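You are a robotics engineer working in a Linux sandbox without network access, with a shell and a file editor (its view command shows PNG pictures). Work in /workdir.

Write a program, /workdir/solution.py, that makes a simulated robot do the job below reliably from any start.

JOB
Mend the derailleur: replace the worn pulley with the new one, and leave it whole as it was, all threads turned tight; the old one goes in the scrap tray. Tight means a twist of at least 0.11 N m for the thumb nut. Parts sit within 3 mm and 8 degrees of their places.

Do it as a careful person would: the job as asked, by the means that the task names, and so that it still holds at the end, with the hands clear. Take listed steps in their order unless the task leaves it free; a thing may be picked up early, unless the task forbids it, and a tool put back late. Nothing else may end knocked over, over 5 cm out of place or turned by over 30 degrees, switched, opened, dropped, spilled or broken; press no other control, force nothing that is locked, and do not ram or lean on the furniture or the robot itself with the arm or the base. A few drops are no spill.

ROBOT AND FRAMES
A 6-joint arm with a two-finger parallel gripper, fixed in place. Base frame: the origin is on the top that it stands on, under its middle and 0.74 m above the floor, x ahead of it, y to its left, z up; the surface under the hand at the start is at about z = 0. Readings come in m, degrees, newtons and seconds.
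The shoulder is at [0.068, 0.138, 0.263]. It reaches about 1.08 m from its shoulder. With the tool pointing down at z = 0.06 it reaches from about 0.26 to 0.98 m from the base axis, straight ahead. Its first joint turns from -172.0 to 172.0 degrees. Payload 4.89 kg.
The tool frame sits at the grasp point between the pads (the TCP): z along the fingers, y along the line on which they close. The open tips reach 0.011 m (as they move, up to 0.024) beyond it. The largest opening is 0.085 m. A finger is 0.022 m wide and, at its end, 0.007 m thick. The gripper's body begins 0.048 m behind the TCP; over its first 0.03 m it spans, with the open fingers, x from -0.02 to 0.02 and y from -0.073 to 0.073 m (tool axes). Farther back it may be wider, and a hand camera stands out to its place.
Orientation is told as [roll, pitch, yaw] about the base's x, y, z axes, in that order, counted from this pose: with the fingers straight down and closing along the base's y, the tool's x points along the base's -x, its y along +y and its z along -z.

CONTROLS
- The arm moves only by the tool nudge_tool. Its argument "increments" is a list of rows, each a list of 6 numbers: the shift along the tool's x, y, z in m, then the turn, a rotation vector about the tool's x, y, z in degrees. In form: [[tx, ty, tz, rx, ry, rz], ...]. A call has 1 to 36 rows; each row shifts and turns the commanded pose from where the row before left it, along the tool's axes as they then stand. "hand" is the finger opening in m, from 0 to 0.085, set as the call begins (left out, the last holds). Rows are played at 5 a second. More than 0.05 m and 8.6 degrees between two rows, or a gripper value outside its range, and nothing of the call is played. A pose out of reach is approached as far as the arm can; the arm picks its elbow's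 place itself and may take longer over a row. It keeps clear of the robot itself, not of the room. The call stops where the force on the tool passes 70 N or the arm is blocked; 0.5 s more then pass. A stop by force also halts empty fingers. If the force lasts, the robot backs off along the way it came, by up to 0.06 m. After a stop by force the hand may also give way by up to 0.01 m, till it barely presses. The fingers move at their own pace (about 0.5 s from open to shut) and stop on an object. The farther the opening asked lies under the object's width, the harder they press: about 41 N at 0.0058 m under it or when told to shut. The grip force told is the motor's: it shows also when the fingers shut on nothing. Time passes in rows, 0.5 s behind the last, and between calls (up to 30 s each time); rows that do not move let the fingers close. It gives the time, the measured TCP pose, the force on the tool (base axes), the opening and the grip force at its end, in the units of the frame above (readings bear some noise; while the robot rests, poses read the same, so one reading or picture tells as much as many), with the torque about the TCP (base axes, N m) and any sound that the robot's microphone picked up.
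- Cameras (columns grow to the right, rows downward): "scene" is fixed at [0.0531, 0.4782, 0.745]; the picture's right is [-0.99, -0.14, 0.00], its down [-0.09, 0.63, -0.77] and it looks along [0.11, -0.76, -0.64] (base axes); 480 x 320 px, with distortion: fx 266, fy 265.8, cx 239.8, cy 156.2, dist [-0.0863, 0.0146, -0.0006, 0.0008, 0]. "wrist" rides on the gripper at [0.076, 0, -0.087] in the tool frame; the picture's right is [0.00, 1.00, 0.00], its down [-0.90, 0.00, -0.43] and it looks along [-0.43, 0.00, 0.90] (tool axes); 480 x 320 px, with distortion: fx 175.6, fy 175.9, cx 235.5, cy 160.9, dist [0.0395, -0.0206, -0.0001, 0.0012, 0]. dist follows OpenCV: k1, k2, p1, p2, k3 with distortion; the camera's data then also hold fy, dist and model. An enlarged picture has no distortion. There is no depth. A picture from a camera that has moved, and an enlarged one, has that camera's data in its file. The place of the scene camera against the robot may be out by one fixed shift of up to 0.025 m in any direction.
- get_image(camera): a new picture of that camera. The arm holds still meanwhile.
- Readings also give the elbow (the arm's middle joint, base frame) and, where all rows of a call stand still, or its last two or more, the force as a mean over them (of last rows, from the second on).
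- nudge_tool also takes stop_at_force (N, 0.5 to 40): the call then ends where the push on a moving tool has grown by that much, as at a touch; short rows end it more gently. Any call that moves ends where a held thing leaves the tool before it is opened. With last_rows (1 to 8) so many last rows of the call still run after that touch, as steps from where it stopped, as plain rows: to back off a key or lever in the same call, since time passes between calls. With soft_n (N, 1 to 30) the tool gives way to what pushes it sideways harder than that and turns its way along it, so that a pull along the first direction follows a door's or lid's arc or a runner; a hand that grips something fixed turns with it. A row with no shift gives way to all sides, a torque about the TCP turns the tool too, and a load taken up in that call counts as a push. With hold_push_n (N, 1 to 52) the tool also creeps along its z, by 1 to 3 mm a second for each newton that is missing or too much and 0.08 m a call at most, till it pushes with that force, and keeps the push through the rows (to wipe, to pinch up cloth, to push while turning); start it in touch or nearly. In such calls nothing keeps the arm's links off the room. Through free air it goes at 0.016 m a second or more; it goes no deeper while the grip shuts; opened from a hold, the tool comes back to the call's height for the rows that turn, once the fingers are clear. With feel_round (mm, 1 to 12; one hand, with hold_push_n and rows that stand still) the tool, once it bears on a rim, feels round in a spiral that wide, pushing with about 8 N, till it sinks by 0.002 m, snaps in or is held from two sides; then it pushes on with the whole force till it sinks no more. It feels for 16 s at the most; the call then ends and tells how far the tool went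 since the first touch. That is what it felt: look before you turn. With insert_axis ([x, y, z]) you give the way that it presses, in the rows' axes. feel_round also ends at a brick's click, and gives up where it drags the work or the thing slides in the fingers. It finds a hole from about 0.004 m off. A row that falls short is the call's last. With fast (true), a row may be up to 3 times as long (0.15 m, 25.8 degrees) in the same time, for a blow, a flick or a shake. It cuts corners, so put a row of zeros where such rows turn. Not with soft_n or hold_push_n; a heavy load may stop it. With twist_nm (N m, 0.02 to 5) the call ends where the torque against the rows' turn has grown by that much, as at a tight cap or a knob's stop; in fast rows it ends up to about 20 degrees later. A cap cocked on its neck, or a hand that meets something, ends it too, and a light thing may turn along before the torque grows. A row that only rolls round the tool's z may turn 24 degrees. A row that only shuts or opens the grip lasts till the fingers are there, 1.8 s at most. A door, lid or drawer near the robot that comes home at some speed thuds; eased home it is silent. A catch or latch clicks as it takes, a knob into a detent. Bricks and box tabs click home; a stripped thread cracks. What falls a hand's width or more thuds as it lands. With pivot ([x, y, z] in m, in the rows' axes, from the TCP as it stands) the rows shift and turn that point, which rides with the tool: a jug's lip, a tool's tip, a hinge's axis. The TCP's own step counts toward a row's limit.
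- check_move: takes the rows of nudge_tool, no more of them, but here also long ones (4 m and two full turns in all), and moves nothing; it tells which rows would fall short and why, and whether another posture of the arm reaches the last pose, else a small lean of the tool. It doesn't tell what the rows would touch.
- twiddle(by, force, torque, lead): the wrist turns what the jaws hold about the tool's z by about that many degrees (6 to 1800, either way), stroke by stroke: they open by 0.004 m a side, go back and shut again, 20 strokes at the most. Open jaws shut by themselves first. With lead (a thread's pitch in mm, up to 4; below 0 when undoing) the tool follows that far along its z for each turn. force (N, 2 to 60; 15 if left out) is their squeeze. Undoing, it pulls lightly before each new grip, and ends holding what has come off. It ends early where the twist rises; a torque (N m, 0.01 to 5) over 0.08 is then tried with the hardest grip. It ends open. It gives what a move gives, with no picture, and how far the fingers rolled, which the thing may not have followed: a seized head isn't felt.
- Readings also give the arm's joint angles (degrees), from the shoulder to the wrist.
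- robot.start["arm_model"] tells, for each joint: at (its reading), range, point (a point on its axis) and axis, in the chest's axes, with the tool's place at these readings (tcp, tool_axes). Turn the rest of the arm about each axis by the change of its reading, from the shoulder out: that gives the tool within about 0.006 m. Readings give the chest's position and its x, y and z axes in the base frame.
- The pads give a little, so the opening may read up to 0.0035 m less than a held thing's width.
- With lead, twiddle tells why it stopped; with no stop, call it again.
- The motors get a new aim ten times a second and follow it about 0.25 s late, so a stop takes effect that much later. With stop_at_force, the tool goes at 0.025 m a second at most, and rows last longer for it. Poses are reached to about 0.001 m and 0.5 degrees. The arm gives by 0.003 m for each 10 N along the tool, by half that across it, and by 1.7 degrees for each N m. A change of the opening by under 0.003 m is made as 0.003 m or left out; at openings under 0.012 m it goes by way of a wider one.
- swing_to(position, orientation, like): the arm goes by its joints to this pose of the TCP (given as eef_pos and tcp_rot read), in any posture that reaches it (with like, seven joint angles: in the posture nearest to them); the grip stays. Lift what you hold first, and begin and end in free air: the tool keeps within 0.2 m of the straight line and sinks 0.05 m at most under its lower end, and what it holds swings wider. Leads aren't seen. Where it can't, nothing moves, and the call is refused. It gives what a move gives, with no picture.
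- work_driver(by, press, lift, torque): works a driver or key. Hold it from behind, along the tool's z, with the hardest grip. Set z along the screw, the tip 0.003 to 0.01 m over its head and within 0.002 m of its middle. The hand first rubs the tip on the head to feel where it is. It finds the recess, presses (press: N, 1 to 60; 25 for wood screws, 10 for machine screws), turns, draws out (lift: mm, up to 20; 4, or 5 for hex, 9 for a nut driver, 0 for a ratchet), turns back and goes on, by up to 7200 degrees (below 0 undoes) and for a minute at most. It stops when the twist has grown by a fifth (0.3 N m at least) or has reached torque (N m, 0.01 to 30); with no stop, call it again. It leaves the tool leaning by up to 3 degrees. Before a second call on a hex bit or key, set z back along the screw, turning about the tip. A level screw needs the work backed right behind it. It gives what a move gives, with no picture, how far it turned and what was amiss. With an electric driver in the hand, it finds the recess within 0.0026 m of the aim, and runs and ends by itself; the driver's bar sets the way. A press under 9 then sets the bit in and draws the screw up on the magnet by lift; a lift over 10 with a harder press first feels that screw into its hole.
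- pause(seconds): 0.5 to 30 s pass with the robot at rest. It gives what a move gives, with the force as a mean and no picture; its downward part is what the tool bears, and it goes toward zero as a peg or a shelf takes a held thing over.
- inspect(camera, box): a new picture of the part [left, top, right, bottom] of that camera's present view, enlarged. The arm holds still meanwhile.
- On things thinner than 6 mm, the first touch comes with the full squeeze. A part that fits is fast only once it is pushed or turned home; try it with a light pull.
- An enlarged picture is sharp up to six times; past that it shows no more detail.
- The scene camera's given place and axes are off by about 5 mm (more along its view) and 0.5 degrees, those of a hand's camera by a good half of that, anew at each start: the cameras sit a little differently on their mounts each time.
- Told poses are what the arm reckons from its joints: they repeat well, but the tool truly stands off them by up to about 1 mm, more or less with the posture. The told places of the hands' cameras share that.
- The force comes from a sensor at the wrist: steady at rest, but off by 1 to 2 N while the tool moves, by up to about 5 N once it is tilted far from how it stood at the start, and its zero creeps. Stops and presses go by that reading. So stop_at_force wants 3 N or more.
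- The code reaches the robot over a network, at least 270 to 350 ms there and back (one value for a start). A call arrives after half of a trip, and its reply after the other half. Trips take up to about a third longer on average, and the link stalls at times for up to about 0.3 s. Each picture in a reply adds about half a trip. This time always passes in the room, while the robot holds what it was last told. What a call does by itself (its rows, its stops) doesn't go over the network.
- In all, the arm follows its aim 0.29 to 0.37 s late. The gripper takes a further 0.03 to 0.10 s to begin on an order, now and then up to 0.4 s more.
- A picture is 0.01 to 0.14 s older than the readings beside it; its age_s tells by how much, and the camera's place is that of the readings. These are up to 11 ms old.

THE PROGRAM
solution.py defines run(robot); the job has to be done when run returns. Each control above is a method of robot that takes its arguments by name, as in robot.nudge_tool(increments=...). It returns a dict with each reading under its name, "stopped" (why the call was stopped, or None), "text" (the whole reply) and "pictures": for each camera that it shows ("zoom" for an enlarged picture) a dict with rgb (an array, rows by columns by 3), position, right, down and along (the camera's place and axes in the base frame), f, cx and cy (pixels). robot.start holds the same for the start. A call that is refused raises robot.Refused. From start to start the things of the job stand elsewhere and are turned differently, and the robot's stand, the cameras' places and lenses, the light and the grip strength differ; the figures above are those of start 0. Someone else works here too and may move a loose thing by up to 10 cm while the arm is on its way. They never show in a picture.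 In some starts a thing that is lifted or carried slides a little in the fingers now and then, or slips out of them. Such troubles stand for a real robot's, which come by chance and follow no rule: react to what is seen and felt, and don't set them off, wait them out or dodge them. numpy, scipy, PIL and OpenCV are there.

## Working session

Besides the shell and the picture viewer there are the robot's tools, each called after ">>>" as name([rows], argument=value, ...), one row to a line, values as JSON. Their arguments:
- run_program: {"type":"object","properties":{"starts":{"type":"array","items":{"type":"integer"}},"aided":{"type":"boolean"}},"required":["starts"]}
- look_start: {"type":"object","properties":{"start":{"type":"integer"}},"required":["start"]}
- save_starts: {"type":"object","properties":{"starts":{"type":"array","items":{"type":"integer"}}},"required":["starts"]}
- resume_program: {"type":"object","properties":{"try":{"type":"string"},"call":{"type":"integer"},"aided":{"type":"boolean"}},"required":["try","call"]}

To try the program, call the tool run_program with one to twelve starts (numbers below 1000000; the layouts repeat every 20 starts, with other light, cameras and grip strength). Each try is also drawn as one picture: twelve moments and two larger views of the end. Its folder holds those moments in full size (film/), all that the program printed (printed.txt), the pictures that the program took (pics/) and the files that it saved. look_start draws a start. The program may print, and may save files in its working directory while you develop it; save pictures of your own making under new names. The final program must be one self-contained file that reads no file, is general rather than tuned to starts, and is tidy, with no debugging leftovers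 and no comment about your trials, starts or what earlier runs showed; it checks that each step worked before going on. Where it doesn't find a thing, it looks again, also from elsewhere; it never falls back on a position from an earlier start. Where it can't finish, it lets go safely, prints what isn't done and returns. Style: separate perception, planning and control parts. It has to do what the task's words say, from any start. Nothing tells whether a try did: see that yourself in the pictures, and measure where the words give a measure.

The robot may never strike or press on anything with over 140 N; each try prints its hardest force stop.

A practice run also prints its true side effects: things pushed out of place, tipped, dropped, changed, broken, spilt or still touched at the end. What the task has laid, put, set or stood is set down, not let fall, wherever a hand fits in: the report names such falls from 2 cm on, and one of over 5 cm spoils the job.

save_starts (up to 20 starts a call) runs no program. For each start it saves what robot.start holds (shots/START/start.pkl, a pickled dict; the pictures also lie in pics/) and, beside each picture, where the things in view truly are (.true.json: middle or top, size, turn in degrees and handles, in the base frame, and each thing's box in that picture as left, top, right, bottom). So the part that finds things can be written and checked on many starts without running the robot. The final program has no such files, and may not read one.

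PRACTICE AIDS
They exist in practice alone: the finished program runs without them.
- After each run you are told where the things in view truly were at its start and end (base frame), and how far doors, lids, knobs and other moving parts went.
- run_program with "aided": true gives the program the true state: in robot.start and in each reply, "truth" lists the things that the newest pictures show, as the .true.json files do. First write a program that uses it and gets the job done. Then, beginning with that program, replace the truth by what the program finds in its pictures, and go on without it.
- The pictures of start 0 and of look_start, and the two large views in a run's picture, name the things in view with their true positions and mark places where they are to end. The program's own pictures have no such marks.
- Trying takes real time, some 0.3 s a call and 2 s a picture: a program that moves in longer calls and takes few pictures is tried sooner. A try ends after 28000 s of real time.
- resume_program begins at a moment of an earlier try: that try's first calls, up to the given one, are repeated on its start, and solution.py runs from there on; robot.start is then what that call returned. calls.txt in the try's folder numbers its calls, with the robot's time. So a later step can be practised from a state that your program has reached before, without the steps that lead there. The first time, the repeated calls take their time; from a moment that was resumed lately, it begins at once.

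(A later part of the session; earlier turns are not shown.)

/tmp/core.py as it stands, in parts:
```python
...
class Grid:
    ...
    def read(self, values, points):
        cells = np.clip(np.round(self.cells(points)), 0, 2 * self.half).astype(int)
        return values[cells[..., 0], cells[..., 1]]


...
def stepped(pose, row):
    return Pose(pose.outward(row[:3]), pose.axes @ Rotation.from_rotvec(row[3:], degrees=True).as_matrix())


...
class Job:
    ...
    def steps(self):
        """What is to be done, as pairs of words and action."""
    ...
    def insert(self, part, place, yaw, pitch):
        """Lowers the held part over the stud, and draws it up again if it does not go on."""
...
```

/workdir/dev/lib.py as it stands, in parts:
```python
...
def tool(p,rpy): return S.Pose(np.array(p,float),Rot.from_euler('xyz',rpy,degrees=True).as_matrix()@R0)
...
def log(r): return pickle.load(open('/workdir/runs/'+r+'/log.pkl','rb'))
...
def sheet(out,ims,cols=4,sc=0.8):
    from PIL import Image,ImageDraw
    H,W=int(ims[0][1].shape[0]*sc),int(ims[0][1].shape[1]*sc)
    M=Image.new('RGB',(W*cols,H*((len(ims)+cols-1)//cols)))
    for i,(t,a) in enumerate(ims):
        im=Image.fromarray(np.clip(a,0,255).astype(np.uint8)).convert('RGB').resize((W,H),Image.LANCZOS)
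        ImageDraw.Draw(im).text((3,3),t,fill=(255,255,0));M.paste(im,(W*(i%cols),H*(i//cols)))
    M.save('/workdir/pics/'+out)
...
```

View /workdir/runs/039_start2018/film.png

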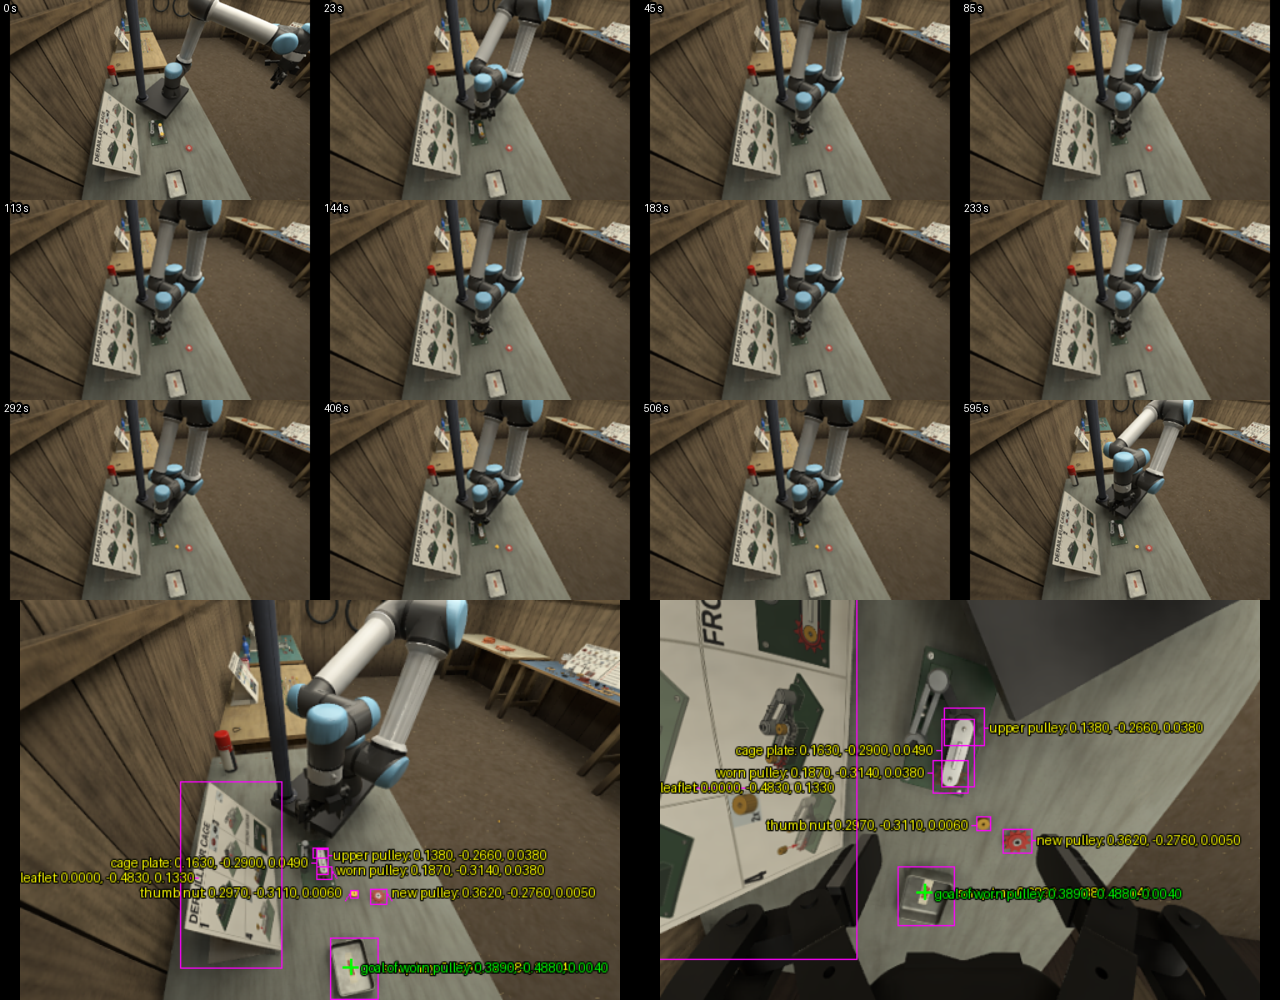

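```bash
cd /workdir && sed -n '232,256p' runs/039_start2018/calls.txt | tr '\n' ';'; echo; grep -h -A3 "slipped out" runs/*/steps.txt | grep -c slipped; for f in $(grep -l "slipped out" runs/0[12]*/steps.txt runs/03[0-8]*/steps.txt); do grep -q DROP $f || { echo $f; grep -B2 -A0 "slipped out" $f | grep slipped | cut -c1-120; }; done 2>/dev/null | head -70
```

```text
232 497.3 s nudge_tool;233 500.1 s nudge_tool;234 503.0 s nudge_tool;235 505.9 s nudge_tool;236 509.1 s nudge_tool;237 512.5 s nudge_tool;238 515.7 s nudge_tool;239 519.1 s nudge_tool;240 522.4 s nudge_tool;241 525.5 s nudge_tool;242 528.8 s nudge_tool;243 532.1 s nudge_tool;244 535.4 s nudge_tool;245 538.7 s nudge_tool;246 542.0 s nudge_tool;247 543.9 s nudge_tool;248 544.3 s check_move;249 544.7 s check_move;250 546.5 s nudge_tool;251 548.0 s nudge_tool;252 548.4 s check_move;253 549.9 s nudge_tool;254 550.2 s get_image;255 551.0 s check_move;256 552.8 s nudge_tool;
170
runs/014_start205/steps.txt
 #193 t373 park(second thumb nut) !! LetGo('it slipped out of the fingers')
  #193 t373 set_down(second thumb nut, [387.2, -106.7, 0.0], 36) !! LetGo('it slipped out of the fingers')
runs/018_start235/steps.txt
 #304 t532 take(cage plate) !! LetGo('it slipped out of the fingers')
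  #316 t546 lift() !! LetGo('it slipped out of the fingers')
runs/018_start244/steps.txt
 #318 t649 take(cage plate) !! LetGo('it slipped out of the fingers')
  #330 t662 lift() !! LetGo('it slipped out of the fingers')
runs/032_start304/steps.txt
 #267 t568 park(cage plate) !! LetGo('it slipped out of the fingers')
  #267 t568 hover([356.6, 0.3, 0.0], 0.06464) !! LetGo('it slipped out of the fingers')
runs/032_start307/steps.txt
 #121 t224 park(first thumb nut) !! LetGo('it slipped out of the fingers')
  #121 t224 hover([580.2, -452.9, 0.0], -17) !! LetGo('it slipped out of the fingers')
runs/032_start308/steps.txt
 #342 t584 mount(second thumb nut) !! LetGo('it slipped out of the fingers')
runs/035_start314/steps.txt
 #426 t792 take(first thumb nut) !! LetGo('it slipped out of the fingers')
  #435 t804 lift() !! LetGo('it slipped out of the fingers')
runs/036_start334/steps.txt
 #447 t798 mount(first thumb nut) !! LetGo('it slipped out of the fingers')
```

```bash
cd /workdir && cat > /tmp/carry.py <<'EOF'
import sys,re,glob,os;sys.path.insert(0,'/workdir/dev')
from lib import *
from core import *
def carries(run):
    L=log(run);txt=open('/workdir/runs/%s/steps.txt'%run).read();out=[]
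    for m in re.finditer(r'\n #(\d+) t\d+ (park|mount|scrap)\((.*?)\)',txt):
        i=int(m[1]);k=max(x for x in range(i) if 'eef_pos' in L[x][2]);r=L[k][2];T=tool(r['eef_pos'],r['tcp_rot'])
        while L[i][0]!='nudge_tool': i+=1
        P=[T.place]
        for row in L[i][1]['increments']: T=stepped(T,row);P.append(T.place)
        P=np.array(P);d=np.linalg.norm(np.diff(P[:,:2],axis=0),axis=1)
        out.append('%s-%s %dmm z%d..%d r%d'%(m[2][0],m[3].split()[0],d.sum()*1e3,np.median(P[:,2])*1e3,P[:,2].max()*1e3,len(d)))
    return out
for run in sys.argv[1:]: print(run[4:],' | '.join(c for c in carries(run) if 'first' in c or 'second' in c))
EOF
python /tmp/carry.py 035_start318 036_start333 036_start320 036_start322 036_start323 036_start332 036_start334 036_start325 036_start327; grep -nE ' (park|hover|set_down)\(' runs/035_start318/steps.txt | head -8 | cut -c1-140
```

```text
start318 p-first 111mm z79..89 r6 | p-second 133mm z83..90 r7 | m-second 133mm z83..90 r7 | m-first 111mm z81..91 r6
start333 p-first 136mm z77..90 r7 | p-second 178mm z77..90 r9 | m-second 178mm z77..91 r9 | m-first 107mm z81..91 r6
start320 p-first 101mm z80..90 r6 | p-second 101mm z87..90 r6 | m-second 100mm z88..92 r6 | m-first 101mm z82..91 r6
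start322 p-first 110mm z80..90 r6 | p-second 119mm z77..90 r6 | m-second 119mm z80..90 r6 | m-first 110mm z80..91 r6
start323 p-first 121mm z78..91 r7 | p-second 110mm z87..90 r6 | m-second 111mm z86..89 r6 | m-first 121mm z78..90 r7
start332 p-first 122mm z81..90 r7 | p-second 111mm z87..90 r6 | m-second 111mm z86..89 r6 | m-first 122mm z81..91 r7
start334 p-first 109mm z79..90 r6 | p-second 112mm z89..90 r6 | m-second 112mm z89..89 r7 | m-first 108mm z82..91 r6 | m-first 52mm z66..67 r15 | m-first 106mm z78..90 r8
start325 p-first 129mm z77..90 r7 | p-second 93mm z88..90 r5 | m-second 111mm z87..90 r6 | m-first 128mm z79..91 r7
start327 p-first 109mm z80..90 r6 | p-second 110mm z87..91 r6 | m-second 111mm z87..90 r6 | m-first 110mm z81..91 r6
17: #121 t204 park(first thumb nut) -> None
18:  #121 t204 hover([298.0, -323.0, 0.0], -16.8) -> True
19:  #124 t207 set_down(first thumb nut) -> True
31: #250 t498 park(second thumb nut) -> None
32:  #250 t498 hover([273.9, -263.9, 0.0], -28.77) -> True
33:  #253 t501 set_down(second thumb nut) -> True
42: #272 t524 park(cage plate) -> None
43:  #272 t524 hover([339.9, -161.5, 0.0], -44.8) -> True
```

>>> run_program(starts=[3018,3000,3001,3003,3005,3006,3007,3008,3010,3012,3013,3014])

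```text
start 3018: the program ran to its end; ended at 1148 s after 596 calls; force stops 0; side effects: none; picture: runs/040_start3018/film.png
truly, at the start (base frame, m): upper pulley middle [0.139, -0.266, 0.038], turned 135.0 degrees; new pulley middle [0.362, -0.276, 0.005], turned 52.0 degrees; cage plate middle [0.163, -0.29, 0.049], turned 135.0 degrees; thumb nut middle [0.187, -0.314, 0.052], turned 135.0 degrees; thumb nut middle [0.139, -0.266, 0.052], turned 135.0 degrees; worn pulley middle [0.187, -0.314, 0.038], turned 135.0 degrees; scrap tray top [0.389, -0.488, 0.004], turned 135.0 degrees
truly, at the end (base frame, m): upper pulley middle [0.139, -0.266, 0.038], turned 135.0 degrees; new pulley middle [0.187, -0.314, 0.038], turned -37.0 degrees; cage plate middle [0.163, -0.29, 0.049], turned 135.0 degrees; thumb nut middle [0.187, -0.314, 0.052], turned -177.0 degrees; thumb nut middle [0.139, -0.266, 0.052], turned -169.0 degrees; worn pulley middle [0.389, -0.489, 0.009], turned -159.0 degrees; scrap tray top [0.389, -0.488, 0.004], turned 135.0 degrees; leaflet middle [0.0, -0.483, 0.133], turned 136.0 degrees; scrap tray middle [0.389, -0.488, 0.014], turned 135.0 degrees
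the second thumb nut: tight at 0.18 N m
the first thumb nut: tight at 0.22 N m
The derailleur is mended.

start 3000: the program ran to its end; ended at 999 s after 538 calls; force stops 0; side effects: none; picture: runs/040_start3000/film.png
truly, at the start (base frame, m): upper pulley middle [0.336, -0.09, 0.038], turned 180.0 degrees; new pulley middle [0.55, 0.024, 0.005], turned -42.0 degrees; cage plate middle [0.37, -0.09, 0.049], turned 180.0 degrees; thumb nut middle [0.404, -0.09, 0.052], turned 180.0 degrees; thumb nut middle [0.336, -0.09, 0.052], turned 180.0 degrees; worn pulley middle [0.404, -0.09, 0.038], turned 180.0 degrees; scrap tray top [0.67, -0.07, 0.004], turned 180.0 degrees; leaflet middle [0.246, -0.327, 0.133], turned 180.0 degrees
truly, at the end (base frame, m): upper pulley middle [0.336, -0.09, 0.038], turned 180.0 degrees; new pulley middle [0.404, -0.09, 0.038], turned -139.0 degrees; cage plate middle [0.37, -0.09, 0.049], turned 180.0 degrees; thumb nut middle [0.404, -0.09, 0.052], turned -151.0 degrees; thumb nut middle [0.336, -0.09, 0.052], turned -136.0 degrees; worn pulley middle [0.671, -0.071, 0.009], turned -114.0 degrees; scrap tray top [0.67, -0.07, 0.004], turned 180.0 degrees; leaflet middle [0.246, -0.327, 0.133], turned 180.0 degrees; scrap tray middle [0.67, -0.07, 0.014], turned 180.0 degrees
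the second thumb nut: tight at 0.22 N m
the first thumb nut: tight at 0.18 N m
The derailleur is mended.

start 3001: the program ran to its end; ended at 912 s after 531 calls; force stops 0; side effects: none; picture: runs/040_start3001/film.png
truly, at the start (base frame, m): upper pulley middle [0.386, -0.09, 0.038], turned 180.0 degrees; new pulley middle [0.659, -0.185, 0.005], turned 94.0 degrees; cage plate middle [0.42, -0.09, 0.049], turned 180.0 degrees; thumb nut middle [0.454, -0.09, 0.052], turned 180.0 degrees; thumb nut middle [0.386, -0.09, 0.052], turned 180.0 degrees; worn pulley middle [0.454, -0.09, 0.038], turned 180.0 degrees; scrap tray top [0.599, -0.063, 0.004], turned 144.0 degrees; leaflet middle [0.325, -0.333, 0.133], turned -173.0 degrees; scrap tray middle [0.599, -0.063, 0.014], turned 144.0 degrees
truly, at the end (base frame, m): upper pulley middle [0.386, -0.09, 0.038], turned 180.0 degrees; new pulley middle [0.454, -0.09, 0.038], turned 41.0 degrees; cage plate middle [0.42, -0.09, 0.049], turned 180.0 degrees; thumb nut middle [0.454, -0.09, 0.052], turned -136.0 degrees; thumb nut middle [0.386, -0.09, 0.052], turned -136.0 degrees; worn pulley middle [0.599, -0.064, 0.009], turned -151.0 degrees; scrap tray top [0.599, -0.063, 0.004], turned 144.0 degrees; scrap tray middle [0.599, -0.063, 0.014], turned 144.0 degrees; leaflet middle [0.325, -0.333, 0.133], turned -173.0 degrees
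the second thumb nut: tight at 0.21 N m
the first thumb nut: tight at 0.20 N m
The derailleur is mended.

start 3003: the program ran to its end; ended at 960 s after 545 calls; force stops 0; side effects: none; picture: runs/040_start3003/film.png
truly, at the start (base frame, m): upper pulley middle [0.351, -0.478, 0.038], turned 135.0 degrees; new pulley middle [0.5, -0.599, 0.005], turned -34.0 degrees; cage plate middle [0.375, -0.502, 0.049], turned 135.0 degrees; thumb nut middle [0.399, -0.526, 0.052], turned 135.0 degrees; thumb nut middle [0.351, -0.478, 0.052], turned 135.0 degrees; worn pulley middle [0.399, -0.526, 0.038], turned 135.0 degrees; scrap tray top [0.573, -0.694, 0.004], turned 31.0 degrees; leaflet middle [0.189, -0.657, 0.133], turned 150.0 degrees
truly, at the end (base frame, m): upper pulley middle [0.351, -0.478, 0.038], turned 135.0 degrees; new pulley middle [0.399, -0.526, 0.038], turned -20.0 degrees; cage plate middle [0.375, -0.502, 0.049], turned 135.0 degrees; thumb nut middle [0.399, -0.526, 0.052], turned 159.0 degrees; thumb nut middle [0.351, -0.478, 0.052], turned 179.0 degrees; worn pulley middle [0.572, -0.695, 0.009], turned 97.0 degrees; scrap tray top [0.573, -0.694, 0.004], turned 31.0 degrees; leaflet middle [0.189, -0.657, 0.133], turned 150.0 degrees; scrap tray middle [0.573, -0.694, 0.014], turned 31.0 degrees
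the second thumb nut: tight at 0.21 N m
the first thumb nut: tight at 0.17 N m
The derailleur is mended.

start 3005: the program ran to its end; ended at 1003 s after 550 calls; force stops 0; side effects: none; picture: runs/040_start3005/film.png
truly, at the start (base frame, m): upper pulley middle [0.386, -0.19, 0.038], turned 180.0 degrees; new pulley middle [0.534, -0.166, 0.005], turned 103.0 degrees; cage plate middle [0.42, -0.19, 0.049], turned 180.0 degrees; thumb nut middle [0.454, -0.19, 0.052], turned 180.0 degrees; thumb nut middle [0.386, -0.19, 0.052], turned 180.0 degrees; worn pulley middle [0.454, -0.19, 0.038], turned 180.0 degrees; scrap tray top [0.645, -0.106, 0.004], turned 100.0 degrees
truly, at the end (base frame, m): upper pulley middle [0.386, -0.19, 0.038], turned 180.0 degrees; new pulley middle [0.454, -0.19, 0.038], turned 90.0 degrees; cage plate middle [0.42, -0.19, 0.049], turned -180.0 degrees; thumb nut middle [0.454, -0.19, 0.052], turned -149.0 degrees; thumb nut middle [0.386, -0.19, 0.052], turned 88.0 degrees; worn pulley middle [0.647, -0.108, 0.009], turned 166.0 degrees; scrap tray top [0.645, -0.106, 0.004], turned 100.0 degrees; leaflet middle [0.305, -0.407, 0.133], turned 166.0 degrees; scrap tray middle [0.645, -0.106, 0.014], turned 100.0 degrees
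the second thumb nut: tight at 0.20 N m
the first thumb nut: tight at 0.18 N m
The derailleur is mended.

start 3006: the program ran to its end; ended at 950 s after 527 calls; force stops 0; side effects: none; picture: runs/040_start3006/film.png
truly, at the start (base frame, m): upper pulley middle [0.336, -0.19, 0.038], turned 180.0 degrees; new pulley middle [0.527, -0.115, 0.005], turned 71.0 degrees; cage plate middle [0.37, -0.19, 0.049], turned 180.0 degrees; thumb nut middle [0.404, -0.19, 0.052], turned 180.0 degrees; thumb nut middle [0.336, -0.19, 0.052], turned 180.0 degrees; worn pulley middle [0.404, -0.19, 0.038], turned 180.0 degrees; scrap tray top [0.626, -0.168, 0.004], turned -99.0 degrees; leaflet middle [0.368, -0.407, 0.133], turned -164.0 degrees; scrap tray middle [0.626, -0.168, 0.014], turned -99.0 degrees
truly, at the end (base frame, m): upper pulley middle [0.336, -0.19, 0.038], turned 180.0 degrees; new pulley middle [0.404, -0.19, 0.038], turned 74.0 degrees; cage plate middle [0.37, -0.19, 0.049], turned -180.0 degrees; thumb nut middle [0.404, -0.19, 0.052], turned -156.0 degrees; thumb nut middle [0.336, -0.19, 0.052], turned -135.0 degrees; worn pulley middle [0.627, -0.17, 0.009], turned 147.0 degrees; scrap tray top [0.626, -0.168, 0.004], turned -99.0 degrees; leaflet middle [0.368, -0.407, 0.133], turned -164.0 degrees; scrap tray middle [0.626, -0.168, 0.014], turned -99.0 degrees
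the second thumb nut: tight at 0.18 N m
the first thumb nut: tight at 0.19 N m
The derailleur is mended.

start 3007: the program ran to its end; ended at 962 s after 533 calls; force stops 0; side effects: none; picture: runs/040_start3007/film.png
truly, at the start (base frame, m): upper pulley middle [0.422, -0.407, 0.038], turned 135.0 degrees; new pulley middle [0.528, -0.642, 0.005], turned 152.0 degrees; cage plate middle [0.446, -0.431, 0.049], turned 135.0 degrees; thumb nut middle [0.47, -0.455, 0.052], turned 135.0 degrees; thumb nut middle [0.422, -0.407, 0.052], turned 135.0 degrees; worn pulley middle [0.47, -0.455, 0.038], turned 135.0 degrees; scrap tray top [0.672, -0.629, 0.004], turned 135.0 degrees; leaflet middle [0.306, -0.64, 0.133], turned 135.0 degrees
truly, at the end (base frame, m): upper pulley middle [0.422, -0.407, 0.038], turned 135.0 degrees; new pulley middle [0.47, -0.456, 0.038], turned -151.0 degrees; cage plate middle [0.446, -0.431, 0.049], turned 135.0 degrees; thumb nut middle [0.47, -0.455, 0.052], turned 159.0 degrees; thumb nut middle [0.422, -0.407, 0.052], turned 180.0 degrees; worn pulley middle [0.672, -0.63, 0.009], turned -159.0 degrees; scrap tray top [0.672, -0.629, 0.004], turned 135.0 degrees; leaflet middle [0.306, -0.64, 0.133], turned 135.0 degrees; scrap tray middle [0.672, -0.629, 0.014], turned 135.0 degrees
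the second thumb nut: tight at 0.24 N m
the first thumb nut: tight at 0.20 N m
The derailleur is mended.

start 3008: the program ran to its end; ended at 973 s after 533 calls; force stops 0; side effects: none; picture: runs/040_start3008/film.png
truly, at the start (base frame, m): upper pulley middle [0.421, -0.407, 0.038], turned 135.0 degrees; new pulley middle [0.534, -0.531, 0.005], turned 173.0 degrees; cage plate middle [0.445, -0.431, 0.049], turned 135.0 degrees; thumb nut middle [0.47, -0.455, 0.052], turned 135.0 degrees; thumb nut middle [0.421, -0.407, 0.052], turned 135.0 degrees; worn pulley middle [0.47, -0.455, 0.038], turned 135.0 degrees; scrap tray top [0.672, -0.629, 0.004], turned 135.0 degrees; leaflet middle [0.224, -0.627, 0.133], turned 125.0 degrees
truly, at the end (base frame, m): upper pulley middle [0.421, -0.407, 0.038], turned 135.0 degrees; new pulley middle [0.47, -0.456, 0.038], turned 78.0 degrees; cage plate middle [0.446, -0.432, 0.049], turned 135.0 degrees; thumb nut middle [0.47, -0.455, 0.052], turned 163.0 degrees; thumb nut middle [0.421, -0.407, 0.052], turned 179.0 degrees; worn pulley middle [0.672, -0.63, 0.009], turned -159.0 degrees; scrap tray top [0.672, -0.629, 0.004], turned 135.0 degrees; leaflet middle [0.224, -0.627, 0.133], turned 125.0 degrees; scrap tray middle [0.672, -0.629, 0.014], turned 135.0 degrees
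the second thumb nut: tight at 0.23 N m
the first thumb nut: tight at 0.18 N m
The derailleur is mended.

start 3010: the program ran to its end; ended at 1014 s after 537 calls; force stops 0; side effects: none; picture: runs/040_start3010/film.png
truly, at the start (base frame, m): upper pulley middle [0.336, -0.14, 0.038], turned 180.0 degrees; new pulley middle [0.53, -0.08, 0.005], turned 162.0 degrees; cage plate middle [0.37, -0.14, 0.049], turned 180.0 degrees; thumb nut middle [0.404, -0.14, 0.052], turned 180.0 degrees; thumb nut middle [0.336, -0.14, 0.052], turned 180.0 degrees; worn pulley middle [0.404, -0.14, 0.038], turned 180.0 degrees; scrap tray top [0.67, -0.12, 0.004], turned 180.0 degrees; leaflet middle [0.329, -0.396, 0.133], turned -179.0 degrees; scrap tray middle [0.67, -0.12, 0.014], turned 180.0 degrees
truly, at the end (base frame, m): upper pulley middle [0.336, -0.14, 0.038], turned -180.0 degrees; new pulley middle [0.404, -0.14, 0.038], turned 74.0 degrees; cage plate middle [0.37, -0.14, 0.049], turned -180.0 degrees; thumb nut middle [0.404, -0.14, 0.052], turned -152.0 degrees; thumb nut middle [0.336, -0.14, 0.052], turned -135.0 degrees; worn pulley middle [0.67, -0.122, 0.009], turned -114.0 degrees; scrap tray top [0.67, -0.12, 0.004], turned 180.0 degrees; leaflet middle [0.329, -0.396, 0.133], turned -179.0 degrees; scrap tray middle [0.67, -0.12, 0.014], turned 180.0 degrees
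the second thumb nut: tight at 0.18 N m
the first thumb nut: tight at 0.18 N m
The derailleur is mended.

start 3012: the program ran to its end; ended at 941 s after 540 calls; force stops 0; side effects: none; picture: runs/040_start3012/film.png
truly, at the start (base frame, m): upper pulley middle [0.19, 0.586, 0.038], turned -90.0 degrees; new pulley middle [0.154, 0.76, 0.005], turned 4.0 degrees; cage plate middle [0.19, 0.62, 0.049], turned -90.0 degrees; thumb nut middle [0.19, 0.654, 0.052], turned -90.0 degrees; thumb nut middle [0.19, 0.586, 0.052], turned -90.0 degrees; worn pulley middle [0.19, 0.654, 0.038], turned -90.0 degrees; scrap tray top [0.264, 0.769, 0.004], turned 91.0 degrees; leaflet middle [0.49, 0.569, 0.133], turned -85.0 degrees
truly, at the end (base frame, m): upper pulley middle [0.19, 0.586, 0.038], turned -90.0 degrees; new pulley middle [0.19, 0.654, 0.038], turned -98.0 degrees; cage plate middle [0.19, 0.62, 0.049], turned -90.0 degrees; thumb nut middle [0.19, 0.654, 0.052], turned -63.0 degrees; thumb nut middle [0.19, 0.586, 0.052], turned -46.0 degrees; worn pulley middle [0.265, 0.77, 0.009], turned -24.0 degrees; scrap tray top [0.264, 0.769, 0.004], turned 91.0 degrees; scrap tray middle [0.264, 0.769, 0.014], turned 91.0 degrees; leaflet middle [0.49, 0.569, 0.133], turned -85.0 degrees
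the second thumb nut: tight at 0.21 N m
the first thumb nut: tight at 0.19 N m
The derailleur is mended.

start 3013: the program ran to its end; ended at 1190 s after 592 calls; force stops 0; side effects: none; picture: runs/040_start3013/film.png
truly, at the start (base frame, m): upper pulley middle [0.139, -0.266, 0.038], turned 135.0 degrees; new pulley middle [0.26, -0.335, 0.005], turned 119.0 degrees; cage plate middle [0.163, -0.29, 0.049], turned 135.0 degrees; thumb nut middle [0.187, -0.314, 0.052], turned 135.0 degrees; thumb nut middle [0.139, -0.266, 0.052], turned 135.0 degrees; worn pulley middle [0.187, -0.314, 0.038], turned 135.0 degrees; scrap tray top [0.389, -0.488, 0.004], turned 135.0 degrees; scrap tray middle [0.389, -0.488, 0.014], turned 135.0 degrees
truly, at the end (base frame, m): upper pulley middle [0.139, -0.266, 0.038], turned 135.0 degrees; new pulley middle [0.187, -0.314, 0.038], turned 94.0 degrees; cage plate middle [0.163, -0.29, 0.049], turned 135.0 degrees; thumb nut middle [0.187, -0.314, 0.052], turned 179.0 degrees; thumb nut middle [0.139, -0.266, 0.052], turned -168.0 degrees; worn pulley middle [0.389, -0.489, 0.009], turned -159.0 degrees; scrap tray top [0.389, -0.488, 0.004], turned 135.0 degrees; leaflet middle [0.002, -0.421, 0.133], turned 134.0 degrees; scrap tray middle [0.389, -0.488, 0.014], turned 135.0 degrees
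the second thumb nut: tight at 0.18 N m
the first thumb nut: tight at 0.21 N m
The derailleur is mended.

start 3014: the program ran to its end; ended at 961 s after 531 calls; force stops 0; side effects: none; picture: runs/040_start3014/film.png
truly, at the start (base frame, m): upper pulley middle [0.286, -0.19, 0.038], turned 180.0 degrees; new pulley middle [0.485, -0.216, 0.005], turned 18.0 degrees; cage plate middle [0.32, -0.19, 0.049], turned 180.0 degrees; thumb nut middle [0.354, -0.19, 0.052], turned 180.0 degrees; thumb nut middle [0.286, -0.19, 0.052], turned 180.0 degrees; worn pulley middle [0.354, -0.19, 0.038], turned 180.0 degrees; scrap tray top [0.62, -0.17, 0.004], turned 180.0 degrees; leaflet middle [0.397, -0.49, 0.133], turned -177.0 degrees
truly, at the end (base frame, m): upper pulley middle [0.286, -0.19, 0.038], turned -180.0 degrees; new pulley middle [0.354, -0.19, 0.038], turned -73.0 degrees; cage plate middle [0.32, -0.19, 0.049], turned 179.0 degrees; thumb nut middle [0.354, -0.19, 0.052], turned -156.0 degrees; thumb nut middle [0.286, -0.19, 0.052], turned 45.0 degrees; worn pulley middle [0.62, -0.17, 0.009], turned -112.0 degrees; scrap tray top [0.62, -0.17, 0.004], turned 180.0 degrees; leaflet middle [0.397, -0.49, 0.133], turned -177.0 degrees; scrap tray middle [0.62, -0.17, 0.014], turned 180.0 degrees
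the second thumb nut: tight at 0.19 N m
the first thumb nut: tight at 0.22 N m
The derailleur is mended.
```

```bash
cd /workdir && md5sum solution.py runs/039_start2018/solution.py runs/040_start3014/solution.py && grep -cE 'pickle|truth|DEV|[^_]open\(' solution.py; cat runs/039_*/printed.txt runs/040_*/printed.txt | grep -oE 'tight at [0-9.]+' | awk '{print $3}' | sort -n | sed -n '1p;$p'; grep -l 'is mended' runs/039_*/printed.txt runs/040_*/printed.txt | wc -l; grep -H 'slipped' runs/039_*/printed.txt runs/040_*/printed.txt; python - <<'EOF'
import sys;sys.path.insert(0,'/workdir/dev')
from lib import *
from PIL import Image
ims=[]
for d in sorted(glob.glob('/workdir/runs/040_*')):
    f=np.asarray(Image.open(d+'/film.png').convert('RGB'))[600:1000,660:1260]
    ims.append((d[-9:],cv2.resize(f[30:330,75:525],(480,320),interpolation=cv2.INTER_CUBIC)*1.15))
sheet('final_ends.png',ims,4,0.66)
EOF
```

```text
8cc1e4ced0d1a1af04e2bd544eab4d9b  solution.py
8cc1e4ced0d1a1af04e2bd544eab4d9b  runs/039_start2018/solution.py
8cc1e4ced0d1a1af04e2bd544eab4d9b  runs/040_start3014/solution.py
0
0.17
0.30
23
runs/039_start2012/printed.txt:the first thumb nut: it slipped out of the fingers
runs/039_start2014/printed.txt:the worn pulley: it slipped out of the fingers
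runs/039_start2018/printed.txt:the second thumb nut: it slipped out of the fingers
```

View /workdir/pics/final_ends.png

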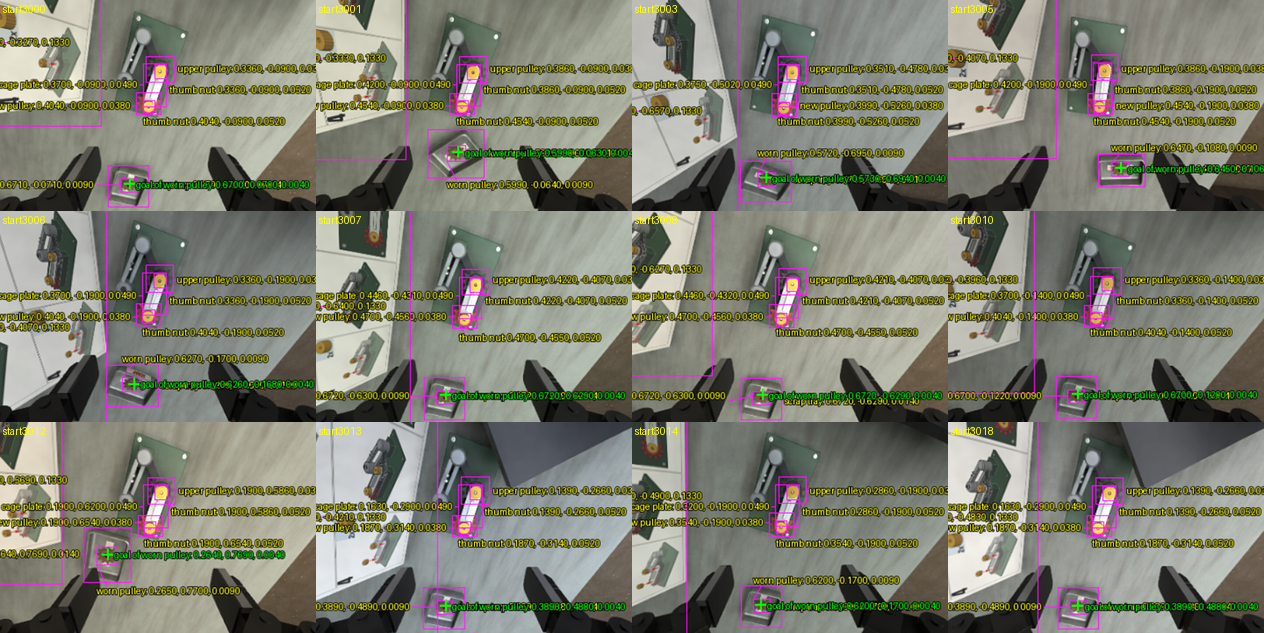

